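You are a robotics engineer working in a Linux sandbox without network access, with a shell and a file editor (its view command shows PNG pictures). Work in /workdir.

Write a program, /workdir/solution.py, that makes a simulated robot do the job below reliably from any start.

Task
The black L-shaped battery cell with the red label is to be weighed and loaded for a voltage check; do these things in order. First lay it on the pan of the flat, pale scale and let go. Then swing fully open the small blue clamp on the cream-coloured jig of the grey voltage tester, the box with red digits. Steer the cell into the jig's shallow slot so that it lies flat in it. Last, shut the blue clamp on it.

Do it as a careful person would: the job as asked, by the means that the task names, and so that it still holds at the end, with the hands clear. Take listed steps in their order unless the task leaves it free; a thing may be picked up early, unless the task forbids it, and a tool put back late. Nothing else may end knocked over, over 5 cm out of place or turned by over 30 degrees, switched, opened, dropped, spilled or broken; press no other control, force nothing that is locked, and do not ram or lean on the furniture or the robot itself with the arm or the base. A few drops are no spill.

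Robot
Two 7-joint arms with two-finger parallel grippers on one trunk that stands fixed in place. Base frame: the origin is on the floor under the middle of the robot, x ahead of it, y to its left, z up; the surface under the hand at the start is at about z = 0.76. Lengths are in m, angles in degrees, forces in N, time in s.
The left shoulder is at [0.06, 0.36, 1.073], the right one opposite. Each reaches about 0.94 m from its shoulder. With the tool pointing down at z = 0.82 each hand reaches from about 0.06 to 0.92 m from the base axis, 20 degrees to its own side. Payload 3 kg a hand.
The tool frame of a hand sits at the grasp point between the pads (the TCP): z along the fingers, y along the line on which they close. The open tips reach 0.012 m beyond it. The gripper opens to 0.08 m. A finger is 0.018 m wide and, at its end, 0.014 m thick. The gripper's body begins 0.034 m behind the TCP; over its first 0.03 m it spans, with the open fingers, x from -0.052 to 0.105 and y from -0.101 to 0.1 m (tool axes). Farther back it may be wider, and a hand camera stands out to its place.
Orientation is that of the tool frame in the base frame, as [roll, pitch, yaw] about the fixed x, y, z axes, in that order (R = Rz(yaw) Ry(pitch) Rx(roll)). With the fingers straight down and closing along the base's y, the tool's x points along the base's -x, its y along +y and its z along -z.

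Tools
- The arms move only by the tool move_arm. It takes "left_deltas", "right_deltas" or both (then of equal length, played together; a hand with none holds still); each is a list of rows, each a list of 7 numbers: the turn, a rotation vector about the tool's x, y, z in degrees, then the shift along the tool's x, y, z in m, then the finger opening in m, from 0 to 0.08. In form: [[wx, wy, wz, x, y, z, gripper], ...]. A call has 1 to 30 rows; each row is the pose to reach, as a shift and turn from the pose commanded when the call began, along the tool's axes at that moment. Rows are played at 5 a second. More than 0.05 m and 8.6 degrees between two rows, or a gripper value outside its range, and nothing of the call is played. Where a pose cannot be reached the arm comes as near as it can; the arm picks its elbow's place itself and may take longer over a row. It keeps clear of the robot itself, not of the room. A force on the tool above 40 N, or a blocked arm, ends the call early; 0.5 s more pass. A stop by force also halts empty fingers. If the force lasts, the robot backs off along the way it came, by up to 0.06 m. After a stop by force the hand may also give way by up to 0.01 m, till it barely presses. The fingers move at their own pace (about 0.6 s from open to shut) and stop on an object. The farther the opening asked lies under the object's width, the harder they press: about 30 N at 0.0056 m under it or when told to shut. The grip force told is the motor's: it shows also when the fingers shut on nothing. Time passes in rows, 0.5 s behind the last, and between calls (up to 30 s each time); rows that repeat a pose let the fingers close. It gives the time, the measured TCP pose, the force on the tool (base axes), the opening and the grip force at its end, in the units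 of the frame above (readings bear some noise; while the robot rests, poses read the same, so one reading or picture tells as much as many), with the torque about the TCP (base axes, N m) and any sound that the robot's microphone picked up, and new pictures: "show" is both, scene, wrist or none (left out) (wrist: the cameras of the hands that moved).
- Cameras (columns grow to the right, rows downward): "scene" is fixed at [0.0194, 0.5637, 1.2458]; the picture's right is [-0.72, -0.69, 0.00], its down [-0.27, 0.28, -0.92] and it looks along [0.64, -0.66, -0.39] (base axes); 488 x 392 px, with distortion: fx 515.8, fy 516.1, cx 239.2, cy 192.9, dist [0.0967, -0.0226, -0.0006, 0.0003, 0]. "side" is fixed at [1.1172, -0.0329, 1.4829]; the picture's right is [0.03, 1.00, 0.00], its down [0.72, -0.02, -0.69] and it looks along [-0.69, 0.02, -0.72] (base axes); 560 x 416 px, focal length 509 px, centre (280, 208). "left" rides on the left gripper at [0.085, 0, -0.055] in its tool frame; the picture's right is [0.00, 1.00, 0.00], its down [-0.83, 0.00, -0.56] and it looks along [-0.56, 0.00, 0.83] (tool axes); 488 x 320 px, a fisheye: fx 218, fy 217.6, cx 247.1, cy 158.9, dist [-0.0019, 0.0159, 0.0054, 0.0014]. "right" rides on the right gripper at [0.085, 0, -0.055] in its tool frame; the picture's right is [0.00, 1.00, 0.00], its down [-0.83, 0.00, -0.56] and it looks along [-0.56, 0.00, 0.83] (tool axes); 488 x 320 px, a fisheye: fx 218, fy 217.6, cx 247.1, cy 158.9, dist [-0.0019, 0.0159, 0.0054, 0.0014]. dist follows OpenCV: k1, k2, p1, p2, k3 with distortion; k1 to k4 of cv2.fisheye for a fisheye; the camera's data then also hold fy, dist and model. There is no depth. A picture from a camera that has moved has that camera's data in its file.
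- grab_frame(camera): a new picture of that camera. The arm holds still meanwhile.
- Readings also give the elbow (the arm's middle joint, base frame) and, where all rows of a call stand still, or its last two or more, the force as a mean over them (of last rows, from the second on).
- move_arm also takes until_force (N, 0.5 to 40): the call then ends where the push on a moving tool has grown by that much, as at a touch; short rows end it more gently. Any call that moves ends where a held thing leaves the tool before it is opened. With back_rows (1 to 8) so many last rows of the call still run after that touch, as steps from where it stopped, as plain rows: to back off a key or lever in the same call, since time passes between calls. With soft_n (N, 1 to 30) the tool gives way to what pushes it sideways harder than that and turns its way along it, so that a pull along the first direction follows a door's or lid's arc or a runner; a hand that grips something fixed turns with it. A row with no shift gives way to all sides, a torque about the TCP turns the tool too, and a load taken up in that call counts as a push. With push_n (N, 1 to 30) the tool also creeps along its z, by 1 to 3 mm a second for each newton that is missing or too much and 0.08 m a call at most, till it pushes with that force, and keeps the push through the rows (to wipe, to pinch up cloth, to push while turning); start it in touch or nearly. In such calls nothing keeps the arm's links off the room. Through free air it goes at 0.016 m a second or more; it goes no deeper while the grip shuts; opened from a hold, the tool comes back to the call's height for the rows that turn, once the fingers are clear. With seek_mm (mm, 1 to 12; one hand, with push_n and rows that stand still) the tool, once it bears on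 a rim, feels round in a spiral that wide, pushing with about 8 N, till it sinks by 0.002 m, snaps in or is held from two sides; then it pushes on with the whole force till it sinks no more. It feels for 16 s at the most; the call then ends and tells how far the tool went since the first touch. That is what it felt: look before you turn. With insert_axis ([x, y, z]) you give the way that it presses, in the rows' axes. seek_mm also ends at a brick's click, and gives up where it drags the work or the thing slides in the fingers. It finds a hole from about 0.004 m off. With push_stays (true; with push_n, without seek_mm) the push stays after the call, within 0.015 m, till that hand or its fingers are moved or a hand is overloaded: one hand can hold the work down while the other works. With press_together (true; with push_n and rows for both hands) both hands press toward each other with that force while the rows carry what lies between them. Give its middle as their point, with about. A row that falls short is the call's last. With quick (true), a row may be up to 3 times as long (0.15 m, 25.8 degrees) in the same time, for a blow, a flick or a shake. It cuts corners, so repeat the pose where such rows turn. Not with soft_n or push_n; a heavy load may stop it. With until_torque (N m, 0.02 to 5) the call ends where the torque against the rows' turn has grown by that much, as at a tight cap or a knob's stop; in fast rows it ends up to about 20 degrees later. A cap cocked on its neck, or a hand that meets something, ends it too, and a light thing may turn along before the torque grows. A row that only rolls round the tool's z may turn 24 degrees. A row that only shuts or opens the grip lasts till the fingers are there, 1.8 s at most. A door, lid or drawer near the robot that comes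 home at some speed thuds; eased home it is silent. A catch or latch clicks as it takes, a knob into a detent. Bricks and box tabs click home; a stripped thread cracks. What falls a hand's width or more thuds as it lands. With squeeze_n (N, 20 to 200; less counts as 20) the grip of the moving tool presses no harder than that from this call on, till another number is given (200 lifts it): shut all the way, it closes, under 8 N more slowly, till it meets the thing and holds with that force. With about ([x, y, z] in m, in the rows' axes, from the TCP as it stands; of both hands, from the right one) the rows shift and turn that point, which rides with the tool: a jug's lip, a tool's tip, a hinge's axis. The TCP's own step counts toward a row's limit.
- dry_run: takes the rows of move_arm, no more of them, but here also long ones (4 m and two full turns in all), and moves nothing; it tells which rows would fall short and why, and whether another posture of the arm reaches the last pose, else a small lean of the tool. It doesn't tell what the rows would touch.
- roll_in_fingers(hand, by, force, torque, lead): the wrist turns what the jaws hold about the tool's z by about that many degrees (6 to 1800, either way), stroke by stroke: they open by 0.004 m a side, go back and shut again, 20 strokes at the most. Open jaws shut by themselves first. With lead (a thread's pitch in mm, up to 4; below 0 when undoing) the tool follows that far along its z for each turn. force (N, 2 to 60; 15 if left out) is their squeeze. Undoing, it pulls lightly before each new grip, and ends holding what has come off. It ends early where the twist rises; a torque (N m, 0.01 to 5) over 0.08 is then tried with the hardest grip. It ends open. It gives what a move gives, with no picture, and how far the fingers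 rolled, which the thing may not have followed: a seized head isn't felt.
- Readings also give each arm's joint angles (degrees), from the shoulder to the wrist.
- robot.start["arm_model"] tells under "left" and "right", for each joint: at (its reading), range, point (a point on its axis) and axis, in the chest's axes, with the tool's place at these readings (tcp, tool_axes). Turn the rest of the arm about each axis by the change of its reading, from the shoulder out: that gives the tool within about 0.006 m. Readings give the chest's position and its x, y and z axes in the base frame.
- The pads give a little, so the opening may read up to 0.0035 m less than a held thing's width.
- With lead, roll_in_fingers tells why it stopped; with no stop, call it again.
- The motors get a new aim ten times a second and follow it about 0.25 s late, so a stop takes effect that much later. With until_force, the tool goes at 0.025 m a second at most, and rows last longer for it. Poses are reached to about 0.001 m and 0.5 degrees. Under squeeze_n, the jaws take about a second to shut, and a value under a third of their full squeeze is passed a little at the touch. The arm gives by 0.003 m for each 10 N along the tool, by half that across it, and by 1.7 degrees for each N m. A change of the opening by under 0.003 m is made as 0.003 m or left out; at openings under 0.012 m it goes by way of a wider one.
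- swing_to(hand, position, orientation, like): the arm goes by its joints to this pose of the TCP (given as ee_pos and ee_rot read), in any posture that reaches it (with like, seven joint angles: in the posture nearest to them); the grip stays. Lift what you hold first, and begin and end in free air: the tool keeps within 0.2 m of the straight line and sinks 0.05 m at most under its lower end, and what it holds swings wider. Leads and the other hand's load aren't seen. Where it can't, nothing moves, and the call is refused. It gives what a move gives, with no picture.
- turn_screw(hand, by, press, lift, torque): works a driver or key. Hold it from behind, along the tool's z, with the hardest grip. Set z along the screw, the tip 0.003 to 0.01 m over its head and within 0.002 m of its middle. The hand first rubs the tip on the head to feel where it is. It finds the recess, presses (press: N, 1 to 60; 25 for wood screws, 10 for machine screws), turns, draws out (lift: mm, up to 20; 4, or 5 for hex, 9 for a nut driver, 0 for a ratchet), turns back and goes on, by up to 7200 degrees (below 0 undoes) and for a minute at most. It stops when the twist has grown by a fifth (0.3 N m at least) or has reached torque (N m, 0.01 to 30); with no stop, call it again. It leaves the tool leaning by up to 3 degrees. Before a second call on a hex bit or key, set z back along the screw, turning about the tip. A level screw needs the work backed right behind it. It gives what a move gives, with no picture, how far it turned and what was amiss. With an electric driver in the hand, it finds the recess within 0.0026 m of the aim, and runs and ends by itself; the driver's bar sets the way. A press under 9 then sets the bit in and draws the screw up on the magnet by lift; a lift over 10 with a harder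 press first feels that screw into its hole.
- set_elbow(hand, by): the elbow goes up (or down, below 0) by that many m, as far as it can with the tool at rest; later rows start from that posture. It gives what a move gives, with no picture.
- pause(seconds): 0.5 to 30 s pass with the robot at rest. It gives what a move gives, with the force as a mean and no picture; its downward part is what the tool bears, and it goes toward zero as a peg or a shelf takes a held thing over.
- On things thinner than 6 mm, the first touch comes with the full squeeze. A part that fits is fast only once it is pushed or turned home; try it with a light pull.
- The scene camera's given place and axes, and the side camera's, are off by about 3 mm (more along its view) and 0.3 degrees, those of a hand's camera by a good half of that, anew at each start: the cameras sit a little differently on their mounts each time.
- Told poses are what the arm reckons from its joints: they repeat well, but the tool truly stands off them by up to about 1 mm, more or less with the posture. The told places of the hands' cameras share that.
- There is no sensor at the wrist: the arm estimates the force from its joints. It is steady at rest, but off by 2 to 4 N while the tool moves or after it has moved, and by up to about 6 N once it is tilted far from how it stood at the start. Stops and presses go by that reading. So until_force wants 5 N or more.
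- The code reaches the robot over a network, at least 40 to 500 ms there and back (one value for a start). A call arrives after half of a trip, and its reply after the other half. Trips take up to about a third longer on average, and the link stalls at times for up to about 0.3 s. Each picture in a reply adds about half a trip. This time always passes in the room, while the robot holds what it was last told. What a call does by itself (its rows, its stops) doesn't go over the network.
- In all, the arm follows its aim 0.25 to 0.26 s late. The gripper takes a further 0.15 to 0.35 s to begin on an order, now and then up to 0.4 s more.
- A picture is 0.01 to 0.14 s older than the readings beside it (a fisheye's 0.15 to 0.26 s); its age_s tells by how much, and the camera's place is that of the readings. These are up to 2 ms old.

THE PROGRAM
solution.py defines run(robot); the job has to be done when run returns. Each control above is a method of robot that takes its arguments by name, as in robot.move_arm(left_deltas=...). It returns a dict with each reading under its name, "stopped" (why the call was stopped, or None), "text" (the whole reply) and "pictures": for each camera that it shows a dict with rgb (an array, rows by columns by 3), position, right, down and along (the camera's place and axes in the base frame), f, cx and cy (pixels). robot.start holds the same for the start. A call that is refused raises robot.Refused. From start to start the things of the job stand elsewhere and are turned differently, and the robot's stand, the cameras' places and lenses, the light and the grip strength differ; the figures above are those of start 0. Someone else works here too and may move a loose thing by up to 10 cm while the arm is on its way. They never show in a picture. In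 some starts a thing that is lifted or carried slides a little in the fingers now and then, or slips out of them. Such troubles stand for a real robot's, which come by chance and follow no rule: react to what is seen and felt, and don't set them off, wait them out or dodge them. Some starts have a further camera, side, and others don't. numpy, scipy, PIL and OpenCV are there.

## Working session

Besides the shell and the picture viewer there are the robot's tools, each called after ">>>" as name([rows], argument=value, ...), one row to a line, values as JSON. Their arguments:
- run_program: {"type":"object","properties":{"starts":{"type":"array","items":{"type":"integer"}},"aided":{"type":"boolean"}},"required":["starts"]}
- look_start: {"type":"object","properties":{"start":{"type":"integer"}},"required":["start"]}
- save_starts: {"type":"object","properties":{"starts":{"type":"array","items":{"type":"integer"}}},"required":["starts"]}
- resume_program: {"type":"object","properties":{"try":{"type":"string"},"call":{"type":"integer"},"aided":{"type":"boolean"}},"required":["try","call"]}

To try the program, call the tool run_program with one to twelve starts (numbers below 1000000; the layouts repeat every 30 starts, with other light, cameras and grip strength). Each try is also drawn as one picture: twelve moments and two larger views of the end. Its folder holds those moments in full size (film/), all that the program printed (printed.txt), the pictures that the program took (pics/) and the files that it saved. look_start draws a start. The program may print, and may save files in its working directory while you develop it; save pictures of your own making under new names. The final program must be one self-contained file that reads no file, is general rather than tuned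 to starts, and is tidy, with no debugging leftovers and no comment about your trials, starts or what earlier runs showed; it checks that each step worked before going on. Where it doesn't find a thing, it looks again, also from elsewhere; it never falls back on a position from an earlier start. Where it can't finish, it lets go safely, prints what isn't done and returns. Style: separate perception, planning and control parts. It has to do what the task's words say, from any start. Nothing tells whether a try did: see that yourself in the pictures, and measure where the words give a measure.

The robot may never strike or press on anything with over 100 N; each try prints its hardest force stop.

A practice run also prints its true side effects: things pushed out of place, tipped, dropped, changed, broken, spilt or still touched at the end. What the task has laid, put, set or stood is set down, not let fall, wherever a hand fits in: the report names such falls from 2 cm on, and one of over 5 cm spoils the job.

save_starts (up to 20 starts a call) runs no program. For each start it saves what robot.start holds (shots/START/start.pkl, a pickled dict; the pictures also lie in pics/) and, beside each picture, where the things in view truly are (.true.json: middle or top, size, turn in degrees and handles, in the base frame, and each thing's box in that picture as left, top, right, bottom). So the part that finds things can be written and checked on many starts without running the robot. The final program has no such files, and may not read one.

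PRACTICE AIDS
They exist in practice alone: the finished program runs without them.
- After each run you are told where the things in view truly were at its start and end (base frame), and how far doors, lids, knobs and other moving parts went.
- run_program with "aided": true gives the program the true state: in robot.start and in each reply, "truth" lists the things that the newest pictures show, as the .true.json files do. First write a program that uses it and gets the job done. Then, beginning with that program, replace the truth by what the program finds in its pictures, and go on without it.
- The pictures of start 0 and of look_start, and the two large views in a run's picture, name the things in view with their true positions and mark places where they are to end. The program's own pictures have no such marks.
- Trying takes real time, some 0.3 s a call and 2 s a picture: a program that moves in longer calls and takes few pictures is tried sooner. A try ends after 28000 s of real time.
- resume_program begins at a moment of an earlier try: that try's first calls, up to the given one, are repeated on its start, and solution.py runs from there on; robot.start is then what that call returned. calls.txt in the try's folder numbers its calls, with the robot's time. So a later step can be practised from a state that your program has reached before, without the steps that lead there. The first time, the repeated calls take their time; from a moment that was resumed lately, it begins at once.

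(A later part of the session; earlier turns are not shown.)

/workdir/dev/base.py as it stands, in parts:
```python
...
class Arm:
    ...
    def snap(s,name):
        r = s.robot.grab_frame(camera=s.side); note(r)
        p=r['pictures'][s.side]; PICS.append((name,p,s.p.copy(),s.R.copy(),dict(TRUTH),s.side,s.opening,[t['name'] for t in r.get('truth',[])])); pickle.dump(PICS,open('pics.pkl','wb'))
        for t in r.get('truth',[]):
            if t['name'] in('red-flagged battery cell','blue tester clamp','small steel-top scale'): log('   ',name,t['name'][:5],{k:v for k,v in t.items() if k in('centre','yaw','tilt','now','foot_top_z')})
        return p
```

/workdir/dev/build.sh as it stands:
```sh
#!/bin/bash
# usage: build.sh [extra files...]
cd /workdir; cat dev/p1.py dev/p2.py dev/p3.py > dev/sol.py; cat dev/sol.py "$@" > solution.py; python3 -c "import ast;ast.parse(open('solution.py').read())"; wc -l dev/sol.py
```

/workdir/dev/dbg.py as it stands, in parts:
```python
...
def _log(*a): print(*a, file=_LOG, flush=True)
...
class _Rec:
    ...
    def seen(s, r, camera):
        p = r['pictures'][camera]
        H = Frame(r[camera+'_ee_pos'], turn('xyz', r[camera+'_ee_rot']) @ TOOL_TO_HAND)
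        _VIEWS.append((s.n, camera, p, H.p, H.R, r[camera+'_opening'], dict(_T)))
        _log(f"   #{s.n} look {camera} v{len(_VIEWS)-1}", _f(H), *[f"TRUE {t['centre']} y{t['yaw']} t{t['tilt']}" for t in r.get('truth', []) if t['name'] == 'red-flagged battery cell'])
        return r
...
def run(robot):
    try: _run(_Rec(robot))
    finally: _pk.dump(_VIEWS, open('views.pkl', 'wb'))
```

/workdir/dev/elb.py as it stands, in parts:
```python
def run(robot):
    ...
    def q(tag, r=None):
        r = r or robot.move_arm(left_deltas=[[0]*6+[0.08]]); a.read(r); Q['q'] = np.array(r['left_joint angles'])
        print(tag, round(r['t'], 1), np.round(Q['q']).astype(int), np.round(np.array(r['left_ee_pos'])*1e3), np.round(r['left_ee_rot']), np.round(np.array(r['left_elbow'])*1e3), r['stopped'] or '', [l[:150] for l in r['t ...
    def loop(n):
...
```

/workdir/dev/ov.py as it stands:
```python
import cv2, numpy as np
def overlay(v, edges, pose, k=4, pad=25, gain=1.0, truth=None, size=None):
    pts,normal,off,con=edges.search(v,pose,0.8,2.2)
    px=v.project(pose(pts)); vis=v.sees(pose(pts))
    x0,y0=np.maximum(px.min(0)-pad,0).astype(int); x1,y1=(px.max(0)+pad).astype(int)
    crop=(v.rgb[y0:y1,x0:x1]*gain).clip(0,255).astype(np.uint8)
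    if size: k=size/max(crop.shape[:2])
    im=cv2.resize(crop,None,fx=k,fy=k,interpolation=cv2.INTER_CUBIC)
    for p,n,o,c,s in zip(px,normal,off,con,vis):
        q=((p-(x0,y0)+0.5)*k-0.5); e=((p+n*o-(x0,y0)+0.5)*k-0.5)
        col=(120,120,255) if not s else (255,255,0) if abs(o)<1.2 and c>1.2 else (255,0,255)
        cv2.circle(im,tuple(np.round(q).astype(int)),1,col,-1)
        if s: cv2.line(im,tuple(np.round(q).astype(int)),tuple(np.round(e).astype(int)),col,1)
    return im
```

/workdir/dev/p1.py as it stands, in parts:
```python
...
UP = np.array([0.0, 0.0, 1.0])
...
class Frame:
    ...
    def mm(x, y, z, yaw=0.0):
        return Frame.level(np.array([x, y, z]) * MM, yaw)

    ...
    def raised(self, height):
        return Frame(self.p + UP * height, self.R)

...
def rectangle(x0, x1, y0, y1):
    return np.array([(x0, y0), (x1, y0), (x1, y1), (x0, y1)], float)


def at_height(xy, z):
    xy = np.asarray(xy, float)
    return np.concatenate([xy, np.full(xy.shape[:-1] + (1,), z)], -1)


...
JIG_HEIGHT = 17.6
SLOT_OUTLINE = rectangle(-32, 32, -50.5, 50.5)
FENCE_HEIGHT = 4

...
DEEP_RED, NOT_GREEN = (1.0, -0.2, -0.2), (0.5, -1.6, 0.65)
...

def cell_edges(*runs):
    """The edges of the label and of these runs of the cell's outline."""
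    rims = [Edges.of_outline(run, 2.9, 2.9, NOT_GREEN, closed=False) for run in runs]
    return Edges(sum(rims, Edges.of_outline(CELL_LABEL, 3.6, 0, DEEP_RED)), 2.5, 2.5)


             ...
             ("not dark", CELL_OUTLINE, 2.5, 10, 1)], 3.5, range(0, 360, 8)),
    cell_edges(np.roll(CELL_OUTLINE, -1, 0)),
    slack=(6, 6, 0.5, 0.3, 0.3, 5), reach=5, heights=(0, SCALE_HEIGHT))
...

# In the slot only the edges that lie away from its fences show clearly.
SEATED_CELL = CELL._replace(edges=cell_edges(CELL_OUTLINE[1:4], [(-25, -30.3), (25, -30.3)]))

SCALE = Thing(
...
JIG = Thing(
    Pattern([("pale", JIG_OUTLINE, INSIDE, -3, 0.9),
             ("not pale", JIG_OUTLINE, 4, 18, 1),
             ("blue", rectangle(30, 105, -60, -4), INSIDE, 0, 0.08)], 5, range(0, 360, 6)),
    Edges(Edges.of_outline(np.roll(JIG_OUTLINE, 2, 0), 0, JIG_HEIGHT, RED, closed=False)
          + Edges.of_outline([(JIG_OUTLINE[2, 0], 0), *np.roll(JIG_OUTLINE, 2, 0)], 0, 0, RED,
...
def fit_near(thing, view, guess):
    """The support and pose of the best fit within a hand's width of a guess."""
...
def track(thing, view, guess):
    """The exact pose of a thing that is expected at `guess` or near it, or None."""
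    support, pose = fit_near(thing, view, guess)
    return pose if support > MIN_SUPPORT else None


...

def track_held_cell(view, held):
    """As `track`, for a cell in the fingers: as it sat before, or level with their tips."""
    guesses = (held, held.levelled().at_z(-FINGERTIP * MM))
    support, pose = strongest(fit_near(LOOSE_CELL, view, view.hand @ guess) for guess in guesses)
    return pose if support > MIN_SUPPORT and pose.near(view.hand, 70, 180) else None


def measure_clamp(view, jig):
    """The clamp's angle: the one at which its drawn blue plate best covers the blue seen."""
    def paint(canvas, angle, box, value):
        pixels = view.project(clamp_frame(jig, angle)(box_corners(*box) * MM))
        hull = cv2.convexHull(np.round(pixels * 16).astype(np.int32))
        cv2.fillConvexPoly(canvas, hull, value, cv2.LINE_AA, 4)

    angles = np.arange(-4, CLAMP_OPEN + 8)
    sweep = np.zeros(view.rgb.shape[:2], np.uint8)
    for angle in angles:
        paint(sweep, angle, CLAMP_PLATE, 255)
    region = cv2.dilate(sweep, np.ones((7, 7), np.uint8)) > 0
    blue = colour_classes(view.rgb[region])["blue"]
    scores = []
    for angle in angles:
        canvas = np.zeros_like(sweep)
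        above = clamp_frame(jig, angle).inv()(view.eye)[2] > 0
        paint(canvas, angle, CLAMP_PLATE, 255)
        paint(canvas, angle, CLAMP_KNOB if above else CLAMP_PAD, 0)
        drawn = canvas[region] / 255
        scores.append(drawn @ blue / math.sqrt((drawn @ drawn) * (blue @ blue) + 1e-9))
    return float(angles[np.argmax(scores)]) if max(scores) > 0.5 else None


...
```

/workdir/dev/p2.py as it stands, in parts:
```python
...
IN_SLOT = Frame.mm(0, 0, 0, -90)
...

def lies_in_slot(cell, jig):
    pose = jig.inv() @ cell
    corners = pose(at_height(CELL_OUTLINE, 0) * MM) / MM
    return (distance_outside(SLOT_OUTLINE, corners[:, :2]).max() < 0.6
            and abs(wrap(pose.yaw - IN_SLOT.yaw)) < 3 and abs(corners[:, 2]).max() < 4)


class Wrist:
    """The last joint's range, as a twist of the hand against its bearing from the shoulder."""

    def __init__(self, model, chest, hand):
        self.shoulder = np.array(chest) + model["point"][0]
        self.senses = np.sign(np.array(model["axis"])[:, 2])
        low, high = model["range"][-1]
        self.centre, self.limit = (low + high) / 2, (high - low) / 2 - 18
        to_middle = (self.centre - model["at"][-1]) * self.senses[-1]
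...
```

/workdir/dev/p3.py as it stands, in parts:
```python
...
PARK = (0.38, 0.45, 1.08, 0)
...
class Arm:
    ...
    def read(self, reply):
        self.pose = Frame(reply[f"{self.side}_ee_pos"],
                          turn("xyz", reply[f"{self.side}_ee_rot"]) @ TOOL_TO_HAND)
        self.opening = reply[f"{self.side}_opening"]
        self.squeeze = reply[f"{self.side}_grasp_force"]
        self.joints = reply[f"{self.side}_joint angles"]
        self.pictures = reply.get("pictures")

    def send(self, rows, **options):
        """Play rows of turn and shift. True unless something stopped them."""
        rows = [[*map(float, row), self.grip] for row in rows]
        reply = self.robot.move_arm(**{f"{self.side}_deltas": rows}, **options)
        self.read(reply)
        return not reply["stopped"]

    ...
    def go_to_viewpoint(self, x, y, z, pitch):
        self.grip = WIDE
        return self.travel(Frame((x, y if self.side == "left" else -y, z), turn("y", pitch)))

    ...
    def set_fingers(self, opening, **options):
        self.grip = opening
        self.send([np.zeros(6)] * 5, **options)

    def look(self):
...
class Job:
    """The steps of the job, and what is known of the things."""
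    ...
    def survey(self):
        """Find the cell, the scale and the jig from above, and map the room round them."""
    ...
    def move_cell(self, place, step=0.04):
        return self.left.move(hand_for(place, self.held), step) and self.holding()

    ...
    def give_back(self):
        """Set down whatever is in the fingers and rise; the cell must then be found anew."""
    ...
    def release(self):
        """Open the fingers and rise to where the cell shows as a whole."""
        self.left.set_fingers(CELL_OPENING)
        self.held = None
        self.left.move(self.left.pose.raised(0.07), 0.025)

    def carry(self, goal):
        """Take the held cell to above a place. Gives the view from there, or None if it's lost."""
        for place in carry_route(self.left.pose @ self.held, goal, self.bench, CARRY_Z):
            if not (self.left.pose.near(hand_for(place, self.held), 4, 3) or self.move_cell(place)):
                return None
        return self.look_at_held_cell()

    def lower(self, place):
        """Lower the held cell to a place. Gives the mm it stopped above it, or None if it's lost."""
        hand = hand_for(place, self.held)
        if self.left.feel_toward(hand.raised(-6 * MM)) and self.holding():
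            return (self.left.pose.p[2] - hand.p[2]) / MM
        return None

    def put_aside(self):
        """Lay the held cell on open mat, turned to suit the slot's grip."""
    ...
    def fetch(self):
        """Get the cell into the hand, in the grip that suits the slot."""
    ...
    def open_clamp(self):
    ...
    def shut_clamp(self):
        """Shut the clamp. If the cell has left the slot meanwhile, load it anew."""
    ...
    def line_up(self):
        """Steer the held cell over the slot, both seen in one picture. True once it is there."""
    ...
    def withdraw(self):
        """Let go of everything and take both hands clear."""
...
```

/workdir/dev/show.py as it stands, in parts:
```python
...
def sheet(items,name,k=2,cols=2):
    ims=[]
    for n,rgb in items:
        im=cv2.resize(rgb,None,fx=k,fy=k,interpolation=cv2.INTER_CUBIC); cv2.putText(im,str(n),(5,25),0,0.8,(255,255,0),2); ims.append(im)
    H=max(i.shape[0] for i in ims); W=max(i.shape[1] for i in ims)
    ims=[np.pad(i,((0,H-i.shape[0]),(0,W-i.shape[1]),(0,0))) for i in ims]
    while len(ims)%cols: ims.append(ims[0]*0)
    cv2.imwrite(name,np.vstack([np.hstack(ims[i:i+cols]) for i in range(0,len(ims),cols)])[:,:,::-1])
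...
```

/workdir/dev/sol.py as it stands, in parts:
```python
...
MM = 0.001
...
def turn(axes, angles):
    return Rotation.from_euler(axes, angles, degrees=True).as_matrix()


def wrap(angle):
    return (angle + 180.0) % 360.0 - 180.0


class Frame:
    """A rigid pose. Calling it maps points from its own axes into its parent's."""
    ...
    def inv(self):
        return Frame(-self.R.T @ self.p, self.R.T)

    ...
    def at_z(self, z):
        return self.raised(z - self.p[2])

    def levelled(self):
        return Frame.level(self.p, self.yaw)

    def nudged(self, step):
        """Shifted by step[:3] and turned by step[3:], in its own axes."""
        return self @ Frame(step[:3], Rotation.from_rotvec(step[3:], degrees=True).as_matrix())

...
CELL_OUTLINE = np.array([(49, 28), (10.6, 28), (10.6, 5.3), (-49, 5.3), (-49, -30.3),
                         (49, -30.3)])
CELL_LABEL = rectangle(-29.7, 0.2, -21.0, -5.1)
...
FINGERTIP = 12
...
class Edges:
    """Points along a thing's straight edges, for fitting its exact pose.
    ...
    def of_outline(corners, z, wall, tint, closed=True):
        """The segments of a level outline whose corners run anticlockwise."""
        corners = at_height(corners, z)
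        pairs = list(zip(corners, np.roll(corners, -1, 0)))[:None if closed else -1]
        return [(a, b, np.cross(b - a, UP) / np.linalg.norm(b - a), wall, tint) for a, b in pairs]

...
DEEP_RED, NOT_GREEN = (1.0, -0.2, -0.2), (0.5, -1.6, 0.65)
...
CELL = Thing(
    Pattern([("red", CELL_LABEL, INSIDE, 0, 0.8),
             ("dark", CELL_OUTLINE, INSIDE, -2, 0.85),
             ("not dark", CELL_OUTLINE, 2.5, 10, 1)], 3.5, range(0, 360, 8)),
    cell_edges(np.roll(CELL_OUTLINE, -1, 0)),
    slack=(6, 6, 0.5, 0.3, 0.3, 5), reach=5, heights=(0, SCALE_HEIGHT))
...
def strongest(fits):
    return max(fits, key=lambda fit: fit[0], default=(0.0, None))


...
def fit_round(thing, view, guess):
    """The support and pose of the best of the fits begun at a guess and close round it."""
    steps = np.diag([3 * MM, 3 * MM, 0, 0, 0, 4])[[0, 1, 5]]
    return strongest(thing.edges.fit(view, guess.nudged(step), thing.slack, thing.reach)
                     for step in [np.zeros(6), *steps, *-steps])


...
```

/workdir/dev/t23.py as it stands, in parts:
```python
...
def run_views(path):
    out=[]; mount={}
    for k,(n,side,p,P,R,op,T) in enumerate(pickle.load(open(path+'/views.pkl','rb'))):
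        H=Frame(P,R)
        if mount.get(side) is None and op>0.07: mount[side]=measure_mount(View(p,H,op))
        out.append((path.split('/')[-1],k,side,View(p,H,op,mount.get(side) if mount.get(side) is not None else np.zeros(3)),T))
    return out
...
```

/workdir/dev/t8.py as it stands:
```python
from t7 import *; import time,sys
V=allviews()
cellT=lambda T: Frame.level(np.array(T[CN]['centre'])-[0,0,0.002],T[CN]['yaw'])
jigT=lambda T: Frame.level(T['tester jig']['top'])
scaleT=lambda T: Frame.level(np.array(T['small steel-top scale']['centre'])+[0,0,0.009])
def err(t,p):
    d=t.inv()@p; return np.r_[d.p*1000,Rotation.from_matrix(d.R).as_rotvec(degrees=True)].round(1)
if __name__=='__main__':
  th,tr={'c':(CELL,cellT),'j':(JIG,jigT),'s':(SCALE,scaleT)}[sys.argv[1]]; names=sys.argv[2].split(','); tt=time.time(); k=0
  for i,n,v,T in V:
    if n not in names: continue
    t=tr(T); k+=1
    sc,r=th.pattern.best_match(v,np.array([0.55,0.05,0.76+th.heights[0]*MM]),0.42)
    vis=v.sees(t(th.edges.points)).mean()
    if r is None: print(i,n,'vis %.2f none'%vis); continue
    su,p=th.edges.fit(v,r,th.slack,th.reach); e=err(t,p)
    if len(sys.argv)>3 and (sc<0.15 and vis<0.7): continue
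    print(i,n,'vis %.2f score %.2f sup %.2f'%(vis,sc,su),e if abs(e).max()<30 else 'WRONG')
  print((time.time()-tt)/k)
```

View /workdir/v/a.png

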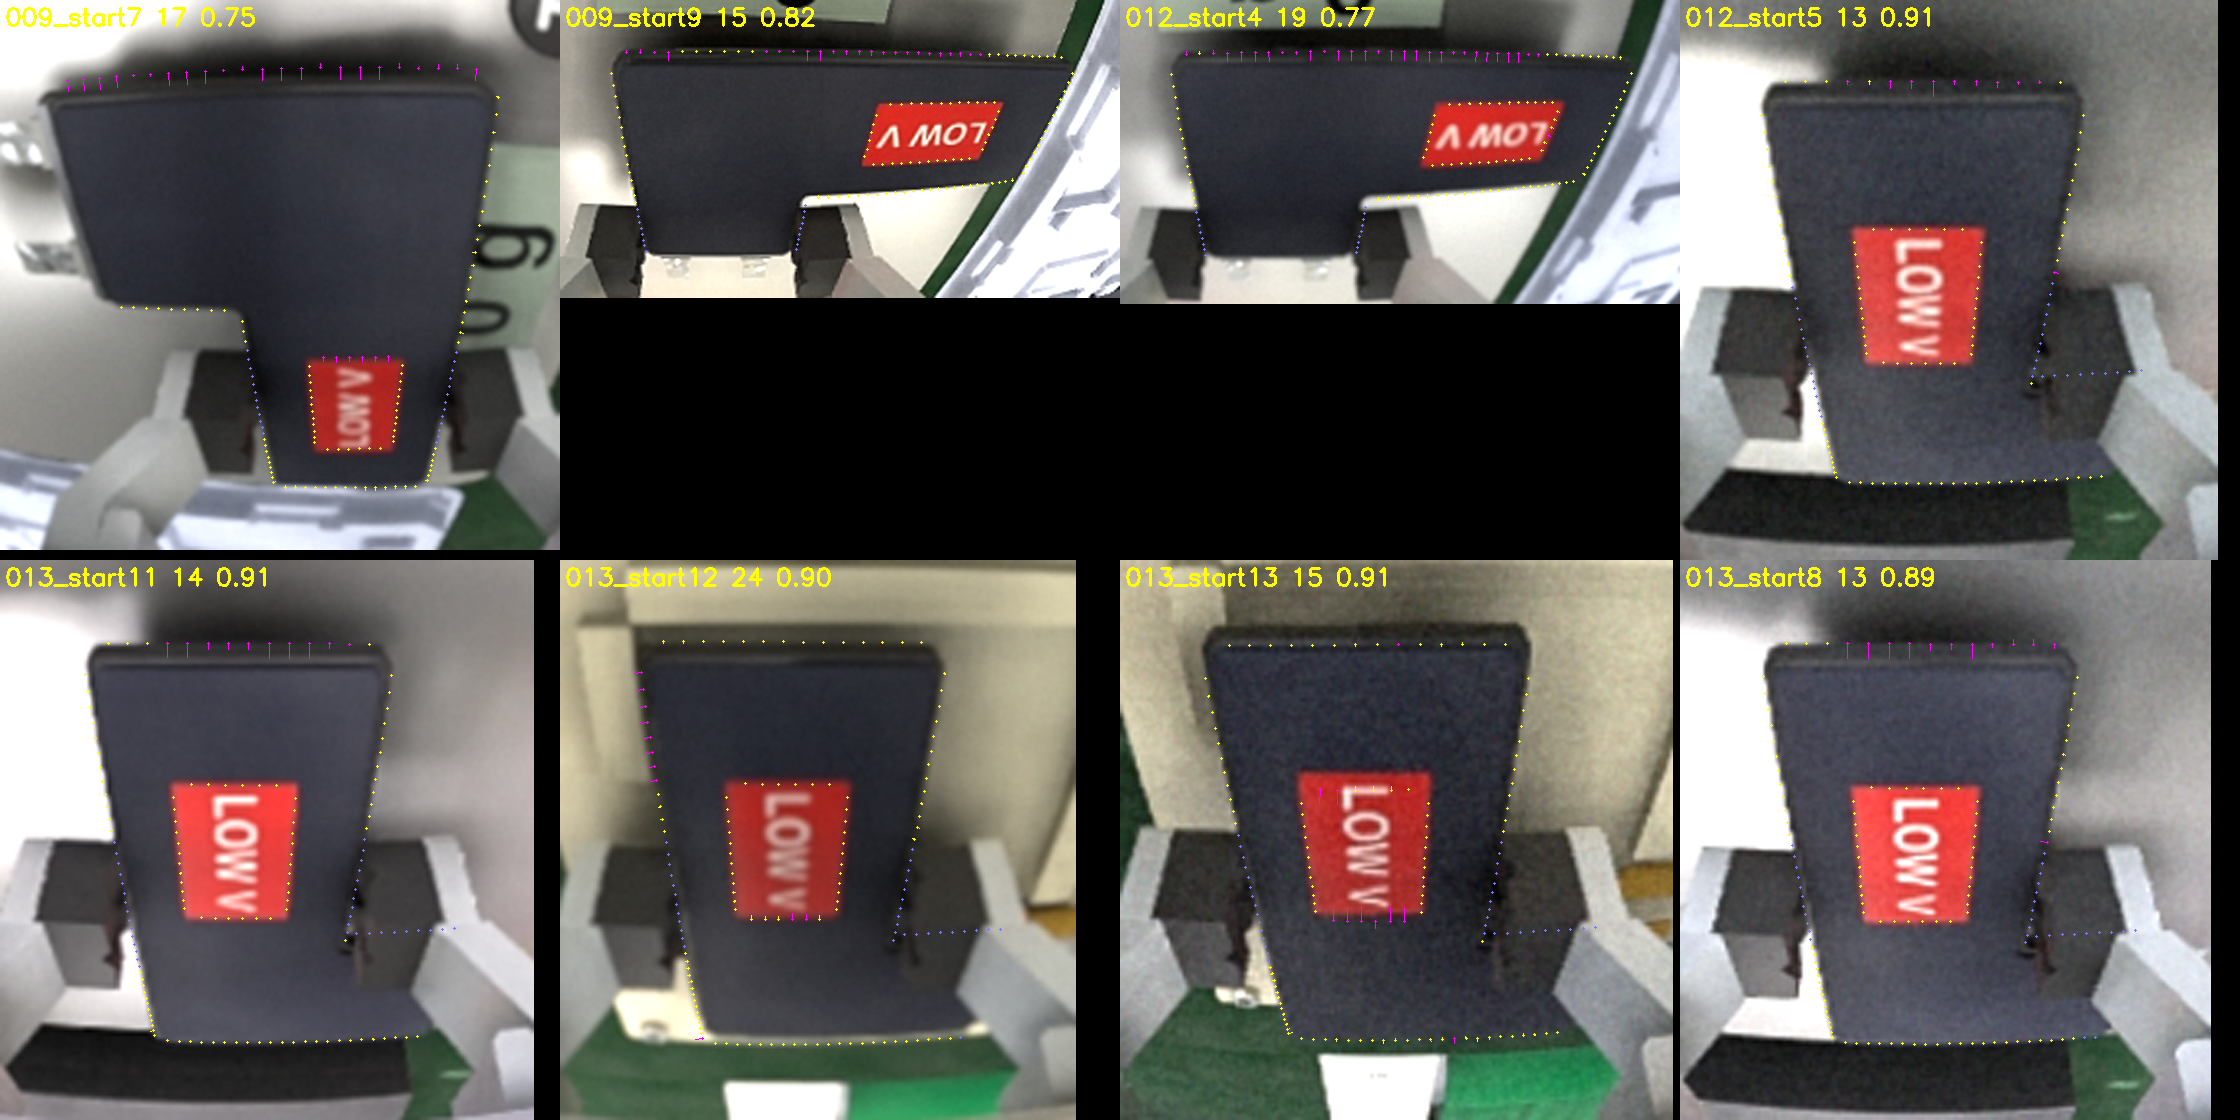

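```bash
cd /workdir/dev; cat > t29.py <<'EOF'
from t27 import *
def model(tint,spacing,slack):
    rims=Edges(Edges.of_outline(np.roll(CELL_OUTLINE,-1,0),2.9,2.9,NOT_GREEN,closed=False),2.5,2.5)
    lab=Edges(Edges.of_outline(CELL_LABEL,3.6,0,tint),spacing,2)
    for k in('points','along','out','wall','tint'): setattr(rims,k,np.concatenate([getattr(rims,k),getattr(lab,k)]))
    return CELL._replace(edges=rims,slack=slack)
HINGE=(6,6,1.5,0.1,3,5)
VAR={'old':model((1,-.2,-.2),2.5,HINGE),'k.1 s.15':model(np.array((1,-.1,-.1))*.15,2.5,HINGE),'k.1 s.15 d1.25':model(np.array((1,-.1,-.1))*.15,1.25,HINGE),'k.1 s.1 d1':model(np.array((1,-.1,-.1))*.1,1,HINGE)}
from collections import defaultdict
for name in list(VAR)[int(sys.argv[1])::2]:
    th=VAR[name]; bad=0; G=defaultdict(list); S=[]; n=0; t0=time.time()
    for j,(r,k,v,T,held) in enumerate(H):
        if abs(wrap(held.yaw))>10: continue
        hs=[]
        for dx in(-2.5,2.5):
            g=v.hand@held.levelled().at_z(-0.012).nudged([dx*MM,0,0,0,0,0]); s,p=fit_round(th,v,g); s,p=strongest([(s,p),fit_round(th,v,p)]); h=v.hand.inv()@p
            rv=Rotation.from_matrix(turn('z',-h.yaw)@h.R).as_rotvec(degrees=True)
            hs.append(np.r_[(h.p-held.p)[:2]*1e3,(h.p[2]+0.012)*1e3,rv[1],wrap(h.yaw-held.yaw),s])
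        n+=1; b=abs(hs[0]-hs[1])[:4].max()>0.8; bad+=b
        slid=abs(T[CN]['tilt']-v.hand.tilt)>1.2
        if not slid: G[r]+=hs
        S+=[h[-1] for h in hs]
    dev=np.vstack([np.array(a)-np.median(a,0) for a in G.values()]); al=np.vstack(list(G.values()))
    print(name,'n',n,'bad',bad,'dev std',dev.std(0).round(2),'n>1.5',(abs(dev[:,0])>1.5).sum(),'mean',al.mean(0).round(2),'sup p5 %.2f min %.2f'%(np.percentile(S,5),min(S)),'%.0fs'%(time.time()-t0),flush=True)
EOF
export OMP_NUM_THREADS=1; (python3 t29.py 0 > /tmp/a0 2>&1 &) ; python3 t29.py 1 > /tmp/a1 2>&1; sleep 5; cat /tmp/a0 /tmp/a1
```

```text
old n 142 bad 11 dev std [0.74 0.39 0.48 0.73 0.35 0.04] n>1.5 14 mean [-0.26  0.17 -0.05 -0.15 -0.1   0.96] sup p5 0.88 min 0.75 46s
k.1 s.15 d1.25 n 142 bad 9 dev std [0.6  0.39 0.38 0.67 0.32 0.04] n>1.5 6 mean [-0.28  0.17 -0.12 -0.16 -0.12  0.96] sup p5 0.86 min 0.71 60s
k.1 s.15 n 142 bad 14 dev std [0.75 0.39 0.48 0.73 0.35 0.04] n>1.5 13 mean [-0.29  0.17 -0.05 -0.16 -0.1   0.96] sup p5 0.87 min 0.75 47s
k.1 s.1 d1 n 142 bad 9 dev std [0.47 0.39 0.32 0.62 0.32 0.03] n>1.5 2 mean [-0.21  0.17 -0.17 -0.14 -0.13  0.96] sup p5 0.87 min 0.68 64s
```

```bash
cd /workdir/dev; cat > t30.py <<'EOF'
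exec(open('t29.py').read().split("VAR=")[0])
from ov import overlay; from show import sheet
th=model(np.array((1,-.1,-.1))*.1,1,HINGE); items=[]
for j,(r,k,v,T,held) in enumerate(H):
    if abs(wrap(held.yaw))>10 or j%2!=int(sys.argv[1]): continue
    hs=[];ps=[]
    for dx in(-2.5,2.5):
        g=v.hand@held.levelled().at_z(-0.012).nudged([dx*MM,0,0,0,0,0]); s,p=fit_round(th,v,g); s,p=strongest([(s,p),fit_round(th,v,p)]); h=v.hand.inv()@p
        rv=Rotation.from_matrix(turn('z',-h.yaw)@h.R).as_rotvec(degrees=True)
        hs.append(np.r_[(h.p-held.p)[:2]*1e3,(h.p[2]+0.012)*1e3,rv[:2],wrap(h.yaw-held.yaw),s]); ps.append(p)
    if abs(hs[0]-hs[1])[:5].max()>0.8 or min(hs[0][-1],hs[1][-1])<0.85:
        print(r,k,'tt',T[CN]['tilt'],'%.1f'%v.hand.tilt,hs[0].round(2),hs[1].round(2))
        if len(items)<4: items.append((f'{r} {k}',overlay(v,th.edges,ps[int(hs[1][-1]<hs[0][-1])],size=500,gain=1.5)))
sheet(items,f'../v/a{sys.argv[1]}.png',1,4)
EOF
export OMP_NUM_THREADS=1; (python3 t30.py 0 > /tmp/a0 2>&1 &) ; python3 t30.py 1 > /tmp/a1 2>&1; sleep 5; cat /tmp/a0 /tmp/a1
```

```text
009_start3 29 tt 1 3.9 [-2.45 -1.    0.26  0.01  0.42 -0.67  0.76] [-1.57 -0.78  2.21  0.01 -3.75 -0.15  0.69]
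009_start3 31 tt 1 4.2 [-0.71 -0.89 -1.35 -0.03  4.04  0.09  0.98] [-1.56 -0.33  2.1  -0.02 -2.68  1.37  0.68]
012_start6 17 tt 5 0.3 [-0.27 -0.29 -1.96 -0.03  5.61 -0.4   0.98] [ 1.03  0.01  1.81 -0.01 -3.3   0.3   0.69]
012_start6 19 tt 1 5.4 [-2.04  0.01  0.6   0.   -0.3   0.92  0.8 ] [ 1.9   0.1  -0.03  0.01  1.    1.09  0.81]
009_start3 28 tt 1 4.0 [-0.74 -1.16 -1.15 -0.03  3.99  0.05  0.95] [ 1.63 -1.23  0.78 -0.   -2.67 -0.25  0.8 ]
009_start3 30 tt 1 3.9 [-0.21 -0.84 -0.84 -0.01  3.98  0.02  0.99] [ 1.22 -0.42  1.54  0.07 -2.83  1.17  0.74]
009_start3 32 tt 1 4.2 [-0.22 -0.99 -1.17 -0.03  4.06  0.11  0.99] [ 1.82 -0.55  0.62  0.06 -2.8   1.49  0.77]
009_start7 7 tt 8 0.7 [ 1.16 -0.94 -0.47 -0.03  2.1  -1.25  0.72] [ 1.18 -0.94 -0.48 -0.03  2.09 -1.26  0.72]
012_start6 18 tt 5 0.3 [-0.32 -0.28 -1.98 -0.04  5.67 -0.41  0.98] [ 2.24 -0.13  1.81 -0.01 -2.62 -0.09  0.69]
013_start13 14 tt 1 0.6 [-2.09 -0.84 -0.01 -0.01 -0.19  0.28  0.98] [-1.5  -0.67  1.05 -0.   -2.99  0.74  0.87]
```

```bash
cd /workdir/dev; cat > t31.py <<'EOF'
from t27 import *
from collections import defaultdict
def edges(tint,w):
    return Edges(Edges.of_outline(np.roll(CELL_OUTLINE,-1,0),2.9,2.9,NOT_GREEN,closed=False)+Edges.of_outline(CELL_LABEL,3.6,0,tint)*w,2.5,2.5)
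def thc(E,view,held):
    thing = CELL._replace(edges=E,slack=(6, 6, 2, *(0.1 + 4 * abs(held.R[1, :2])), 5))
    level = held.levelled().at_z(0)
    guesses = [held] + [Frame((0,0,-FINGERTIP*MM),turn("y", pitch)) @ level for pitch in (-8,-4, 0, 4, 8)]
    s,p=strongest(fit_round(thing, view, view.hand @ g) for g in guesses)
    return strongest([(s,p),fit_round(thing,view,p)])
VAR={'old3':edges((1,-.2,-.2),3),'new3':edges(np.array((1,-.1,-.1))*.1,3)}
rng=np.random.default_rng(0)
for name in list(VAR)[int(sys.argv[1])::2]:
    G=defaultdict(list); S=[]; t0=time.time()
    for j,(r,k,v,T,held) in enumerate(H):
        g=held.levelled().at_z(-0.012).nudged([rng.normal(0,2.5)*MM,0,0,0,0,0]); s,p=thc(VAR[name],v,g); h=v.hand.inv()@p
        rv=Rotation.from_matrix(h.R@turn('z',-h.yaw)).as_rotvec(degrees=True)
        a=np.r_[(h.p-held.p)*1e3,rv[1],wrap(h.yaw-held.yaw),s]
        slid=abs(T[CN]['tilt']-v.hand.tilt)>1.2
        if slid or s<0.85 or abs(rv[1])>1.5: print('  ',r,k,'yaw%.0f'%held.yaw,'tt',T[CN]['tilt'],'%.1f'%p.tilt,a.round(2))
        if not slid and abs(held.yaw)<10: G[r].append(a)
        S.append(s)
    dev=np.vstack([np.array(a)-np.median(a,0) for a in G.values()]); al=np.vstack(list(G.values()))
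    print(name,'dev std',dev.std(0).round(2),'n>1.5',(abs(dev[:,0])>1.5).sum(),'mean',al.mean(0).round(2),'sup p5 %.2f min %.2f'%(np.percentile(S,5),min(S)),'%.0fs'%(time.time()-t0),flush=True)
EOF
export OMP_NUM_THREADS=1; (python3 t31.py 0 > /tmp/a0 2>&1 &) ; python3 t31.py 1 > /tmp/a1 2>&1; sleep 8; cat /tmp/a0 /tmp/a1
```

```text
   009_start16 14 yaw-0 tt 7 6.9 [-0.06  0.24  1.2   7.34  0.29  0.96]
   009_start16 15 yaw-0 tt 7 6.9 [-0.06  0.25  1.09  7.32  0.29  0.94]
   009_start16 16 yaw-0 tt 2 0.5 [-2.51 -0.74  2.09  4.85  0.28  0.89]
   009_start3 26 yaw-0 tt 4 4.1 [-0.77 -1.29  0.32  3.99  0.05  0.98]
   009_start3 27 yaw-0 tt 4 4.1 [-0.81 -0.28  0.34  3.97  0.06  1.  ]
   009_start3 28 yaw-0 tt 1 0.4 [-0.68 -1.15  0.34  3.96  0.05  0.94]
   009_start3 29 yaw0 tt 1 0.4 [-0.82 -0.97  0.27  3.87 -0.51  0.91]
   009_start3 30 yaw-0 tt 1 0.4 [-0.19 -0.83  0.23  3.97  0.02  0.98]
   009_start3 31 yaw-0 tt 1 0.2 [-0.67 -0.88 -0.09  4.02  0.09  0.98]
   009_start3 32 yaw-0 tt 1 0.2 [-0.18 -1.    0.82  4.04  0.09  0.98]
   009_start7 7 yaw0 tt 8 7.8 [-0.38 -0.57 -0.13  7.68 -0.21  0.96]
   012_start4 19 yaw-90 tt 1 2.0 [-0.02  1.18  0.08  1.75  0.15  0.82]
   012_start5 8 yaw91 tt 0 0.1 [-4.49  2.15  2.61 -0.4   0.49  0.81]
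   012_start5 9 yaw91 tt 1 2.1 [ 1.47 -0.59 -0.38 -1.71 -0.11  0.98]
   012_start6 17 yaw0 tt 5 5.3 [-0.23 -0.29  1.43  5.61 -0.41  0.98]
   012_start6 18 yaw0 tt 5 5.4 [-0.28 -0.28  0.4   5.67 -0.41  0.97]
   012_start6 19 yaw-0 tt 1 1.0 [ 0.45 -0.27  1.06  5.61  0.05  0.98]
   013_start13 7 yaw-0 tt 3 2.3 [-1.91 -1.05  0.22  2.46  0.47  0.94]
old3 dev std [0.49 0.38 0.29 0.32 0.29 0.02] n>1.5 1 mean [-0.23  0.16 -0.02  0.04 -0.16  0.98] sup p5 0.90 min 0.81 135s
   009_start16 14 yaw-0 tt 7 6.9 [-0.06  0.24  1.21  7.33  0.3   0.94]
   009_start16 15 yaw-0 tt 7 6.9 [-0.07  0.26  1.11  7.32  0.31  0.94]
   009_start16 16 yaw-0 tt 2 0.5 [-2.51 -0.74  2.07  4.85  0.29  0.86]
   009_start3 26 yaw-0 tt 4 4.1 [-0.78 -1.29  0.34  3.99  0.05  0.98]
   009_start3 27 yaw-0 tt 4 4.1 [-0.81 -0.28  0.35  3.98  0.06  0.98]
   009_start3 28 yaw-0 tt 1 0.4 [-0.7  -1.15  0.36  3.97  0.06  0.94]
   009_start3 29 yaw0 tt 1 0.4 [-0.85 -0.96  0.3   3.86 -0.49  0.91]
   009_start3 30 yaw-0 tt 1 0.4 [-0.19 -0.83  0.23  3.98  0.03  0.98]
   009_start3 31 yaw-0 tt 1 0.2 [-0.69 -0.88 -0.08  4.03  0.09  0.98]
   009_start3 32 yaw-0 tt 1 0.2 [-0.21 -0.99  0.87  4.06  0.11  0.98]
   009_start7 7 yaw0 tt 8 7.8 [-0.4  -0.57 -0.12  7.69 -0.21  0.96]
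   012_start4 19 yaw-90 tt 1 2.0 [-0.04  1.18  0.09  1.76  0.19  0.82]
   012_start5 8 yaw91 tt 0 10.0 [  4.61  -1.46  -1.18 -10.3   -2.28   0.55]
   012_start6 17 yaw0 tt 5 5.3 [-0.24 -0.29  1.44  5.62 -0.4   0.98]
   012_start6 18 yaw0 tt 5 5.4 [-0.29 -0.28  0.4   5.68 -0.42  0.97]
   012_start6 19 yaw-0 tt 1 1.0 [ 0.44 -0.27  1.07  5.62  0.06  0.98]
   013_start13 7 yaw-0 tt 3 2.3 [-1.92 -1.05  0.23  2.47  0.47  0.94]
   013_start13 15 yaw-0 tt 1 3.7 [-1.43 -0.67  0.68 -3.07  0.8   0.85]
new3 dev std [0.49 0.38 0.3  0.43 0.3  0.03] n>1.5 1 mean [-0.23  0.16  0.   -0.   -0.16  0.97] sup p5 0.89 min 0.55 132s
```

```bash
cd /workdir; python3 - <<'EOF'
s=open('dev/p1.py').read()
s=s.replace('''def cell_edges(*runs):
    """The edges of the label and of these runs of the cell's outline."""
    rims = [Edges.of_outline(run, 2.9, 2.9, NOT_GREEN, closed=False) for run in runs]
    return Edges(sum(rims, Edges.of_outline(CELL_LABEL, 3.6, 0, DEEP_RED)), 2.5, 2.5)
''','''def cell_edges(runs, label_weight=1):
    """The edges of the label and of these runs of the cell's outline."""
    rims = [Edges.of_outline(run, 2.9, 2.9, NOT_GREEN, closed=False) for run in runs]
    label = Edges.of_outline(CELL_LABEL, 3.6, 0, DEEP_RED)
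    return Edges(sum(rims, label * label_weight), 2.5, 2.5)
''')
s=s.replace("cell_edges(np.roll(CELL_OUTLINE, -1, 0)),","cell_edges([np.roll(CELL_OUTLINE, -1, 0)]),")
s=s.replace('''# In the slot only the edges that lie away from its fences show clearly.
SEATED_CELL = CELL._replace(edges=cell_edges(CELL_OUTLINE[1:4], [(-25, -30.3), (25, -30.3)]))
''','''# In the fingers the cell's outline is partly lost in its shadow, in the slot along the fences.
HELD_CELL = CELL._replace(edges=cell_edges([np.roll(CELL_OUTLINE, -1, 0)], 3))
SEATED_CELL = CELL._replace(edges=cell_edges([CELL_OUTLINE[1:4], [(-25, -30.3), (25, -30.3)]]))
''')
old=s[s.index('def track_held_cell'):s.index('def measure_clamp')]
new='''def track_held_cell(view, held):
    """As `track`, for a cell in the fingers, where it can shift and pivot between the pads."""
    thing = HELD_CELL._replace(slack=(6, 6, 2, *(0.1 + 4 * abs(held.R[1, :2])), 5))
    pivots = [Frame(-UP * FINGERTIP * MM, turn("y", pitch)) for pitch in (-8, -4, 0, 4, 8)]
    guesses = [held] + [pivot @ held.levelled().at_z(0) for pivot in pivots]
    _, best = strongest(fit_round(thing, view, view.hand @ guess) for guess in guesses)
    pose = track(thing, view, best)
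    return pose if pose and np.linalg.norm(pose.p - view.hand.p) < 0.07 else None


'''
s=s.replace(old,new)
open('dev/p1.py','w').write(s)
s=open('dev/p3.py').read()
s=s.replace('''        self.grip = opening
        self.send([np.zeros(6)] * 5, **options)
''','''        """Open or shut the fingers on the spot; again if a jolt halts them."""
        self.grip = opening
        return any(self.send([np.zeros(6)] * 5, **options) for _ in range(3))
''')
open('dev/p3.py','w').write(s)
EOF
cd dev; cat > t32.py <<'EOF'
from t23 import *
A=[]
for d in sorted(glob.glob('/workdir/runs/009_*')+glob.glob('/workdir/runs/01[23]_*')):
    out=[]
    for r,k,side,v,T in run_views(d):
        if CN in T and 'tester jig' in T and np.hypot(*(np.array(T[CN]['centre'])-T['tester jig']['top'])[:2])<0.004 and v.opening>0.04:
            j=track(JIG,v,jigT(T)); slot=j@Frame.mm(0,0,0,-90); s0,c=fit_near(SEATED_CELL._replace(slack=(6,6,2,2,2,5)),v,slot.levelled())
            e=(slot.inv()@c)(at_height(CELL_OUTLINE,0)*MM)/MM-at_height(CELL_OUTLINE,0)
            out.append(side[0]+' %s %s'%(err(slot,c)[2:5],abs(e).max(0).round(1)))
    print(r,' | '.join(out[:2]))
EOF
python3 t32.py
```

```text
009_start16 l [ 0.8 -0.2  0.4] [1.2 0.6 1.2] | r [ 0.4 -0.8 -0.6] [1.3 0.8 1.4]
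009_start3 l [0.8 0.2 0.6] [0.5 0.1 1.3] | r [ 0.5 -0.2 -0.9] [1.1 0.5 1.4]
009_start7 l [0.9 0.3 0.7] [1.  0.8 1.5] | r [ 0.6 -0.8 -1. ] [1.4 1.3 1.9]
009_start9 l [ 0.8 -0.1  0.6] [0.9 0.6 1.4] | r [ 1.1  0.4 -0.9] [1.1 0.9 2.1]
012_start0 l [ 0.6 -0.4  0.3] [0.3 0.4 1. ] | r [ 1.2 -0.3 -1.4] [0.8 0.7 2.6]
012_start1 l [ 0.6 -0.2  0.4] [0.5 0.4 1.1] | r [ 0.4 -0.9 -0.6] [0.9 0.8 1.4]
012_start2 l [ 0.5 -0.   0.9] [0.1 0.3 1.2] | r [ 0.9 -0.2 -0.9] [0.6 0.7 1.7]
012_start4 l [ 0.6 -0.   0.6] [0.3 0.6 1.2] | r [ 0.7 -0.4 -1.2] [0.9 0.7 2. ]
012_start5 l [ 0.8 -0.1  0.4] [0.9 0.3 1.1] | r [ 0.4  0.  -0.8] [1.3 0.5 1.1]
012_start6 l [0.7 0.2 0.3] [0.5 0.4 1. ] | r [ 0.4 -0.5 -0.7] [0.9 0.6 1.3]
013_start10 l [ 0.8 -0.1  0.6] [0.7 0.3 1.3] | r [ 1.  -0.2 -0.8] [0.8 0.2 1.8]
013_start11 l [ 0.7 -0.2  0.5] [0.7 0.6 1.3] | r [ 0.9 -0.1 -1. ] [1.3 0.9 1.8]
013_start12 l [ 1.1 -0.2  0.2] [0.6 0.9 1.4] | r [ 0.5 -0.6 -0.7] [0.8 1.  1.4]
013_start13 l [0.9 0.2 0.3] [0.4 0.1 1.1] | r [ 0.5 -0.2 -0.8] [0.8 0.6 1.3]
013_start14 l [ 1.  -0.2  0.7] [0.3 0.5 1.8] | r [ 0.4 -0.3 -0.4] [0.7 1.  1. ]
013_start15 l [0.7 0.1 0.7] [0.8 0.3 1.4] | r [ 0.4 -0.9 -0.8] [1.3 0.6 1.6]
013_start17 l [ 0.7 -0.1  0.5] [0.7 0.4 1.2] | r [ 0.5 -0.5 -0.8] [1.2 0.9 1.4]
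013_start8 l [0.7 0.1 0.3] [0.2 0.1 1. ] | r [ 0.5 -0.6 -0.8] [0.5 0.5 1.5]
```

```bash
cd /workdir; python3 - <<'EOF'
s=open('dev/p1.py').read()
s=s.replace('''SEATED_CELL = CELL._replace(edges=cell_edges([CELL_OUTLINE[1:4], [(-25, -30.3), (25, -30.3)]]))
''','''SEATED_CELL = CELL._replace(edges=cell_edges([CELL_OUTLINE[1:4], [(-25, -30.3), (25, -30.3)]]),
                            slack=(6, 6, 2, 2, 2, 5))
''')
s=s.replace("SLOT_OUTLINE = rectangle(-32, 32, -50.5, 50.5)\n","SLOT_PLAY = 1.5\n")
open('dev/p1.py','w').write(s)
s=open('dev/p2.py').read()
old=s[s.index('def lies_in_slot'):s.index('class Wrist')]
new='''def lies_in_slot(cell, jig):
    """Whether every corner of the cell is in its place, and lower than the slot's fences."""
    corners = at_height(CELL_OUTLINE, 0) * MM
    errors = abs((jig.inv() @ cell)(corners) - IN_SLOT(corners)) / MM
    return errors[:, :2].max() < SLOT_PLAY + 0.7 and errors[:, 2].max() < FENCE_HEIGHT - 1


'''
s=s.replace(old,new)
open('dev/p2.py','w').write(s)
EOF
cat > dev/off.py <<'EOF'


# ---- off-centre test harness ----
def _off(job, cases):
    job.survey(); job.open_clamp()
    for dx, dy, yaw in cases:
        job.fetch()
        if not (job.carry(job.jig @ IN_SLOT) and job.line_up()): job.give_back(); continue
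        place = job.jig @ Frame.mm(dx, dy, 0, yaw) @ IN_SLOT
        job.move_cell(place.raised(7 * MM), 0.01); job.move_cell(place.raised(7 * MM), 0.01)
        h = job.lower(place); job.release(); view = job.left.look()
        job.cell, jig = track(SEATED_CELL, view, place), track(JIG, view, job.jig)
        t = _T['red-flagged battery cell']; j = _T['tester jig']
        corners = at_height(CELL_OUTLINE, 0) * MM
        e = job.cell and abs((jig.inv() @ job.cell)(corners) - IN_SLOT(corners)).max(0) / MM
        _log('== OFF', dx, dy, yaw, 'height', h and round(h, 2), 'truth', (np.array(t['centre']) - j['top']) * 1e3, t['yaw'], t['tilt'], t['foot_top_z'], 'seen', e, job.cell and lies_in_slot(job.cell, jig), '\n')
    job.fetch(); job.put_aside(); job.left.go_to_viewpoint(*PARK)
    _log('== SHUT'); job.shut_clamp(); _log('== SURVEY'); job.survey(); job.withdraw()
def run(robot):
    r = _Rec(robot); job = Job(r)
    cases = [[(0, 1.8, 0), (0, -1.8, 0), (-1.8, 0, 0), (0, 2.6, 0), (0, 0, 2.2)], [(0, -2.6, 0), (-2.6, 0, 0), (3, 0, 0), (0, 1.5, 0), (0, -5, 0)]]
    try: _off(job, cases[0] if robot.start['left_ee_pos'][0] == 0.4991 else cases[1])
    except Failure as e: print('failed', e)
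    finally: _pk.dump(_VIEWS, open('views.pkl', 'wb'))
EOF
dev/build.sh dev/dbg.py dev/off.py
```

```text
1102 dev/sol.py
```

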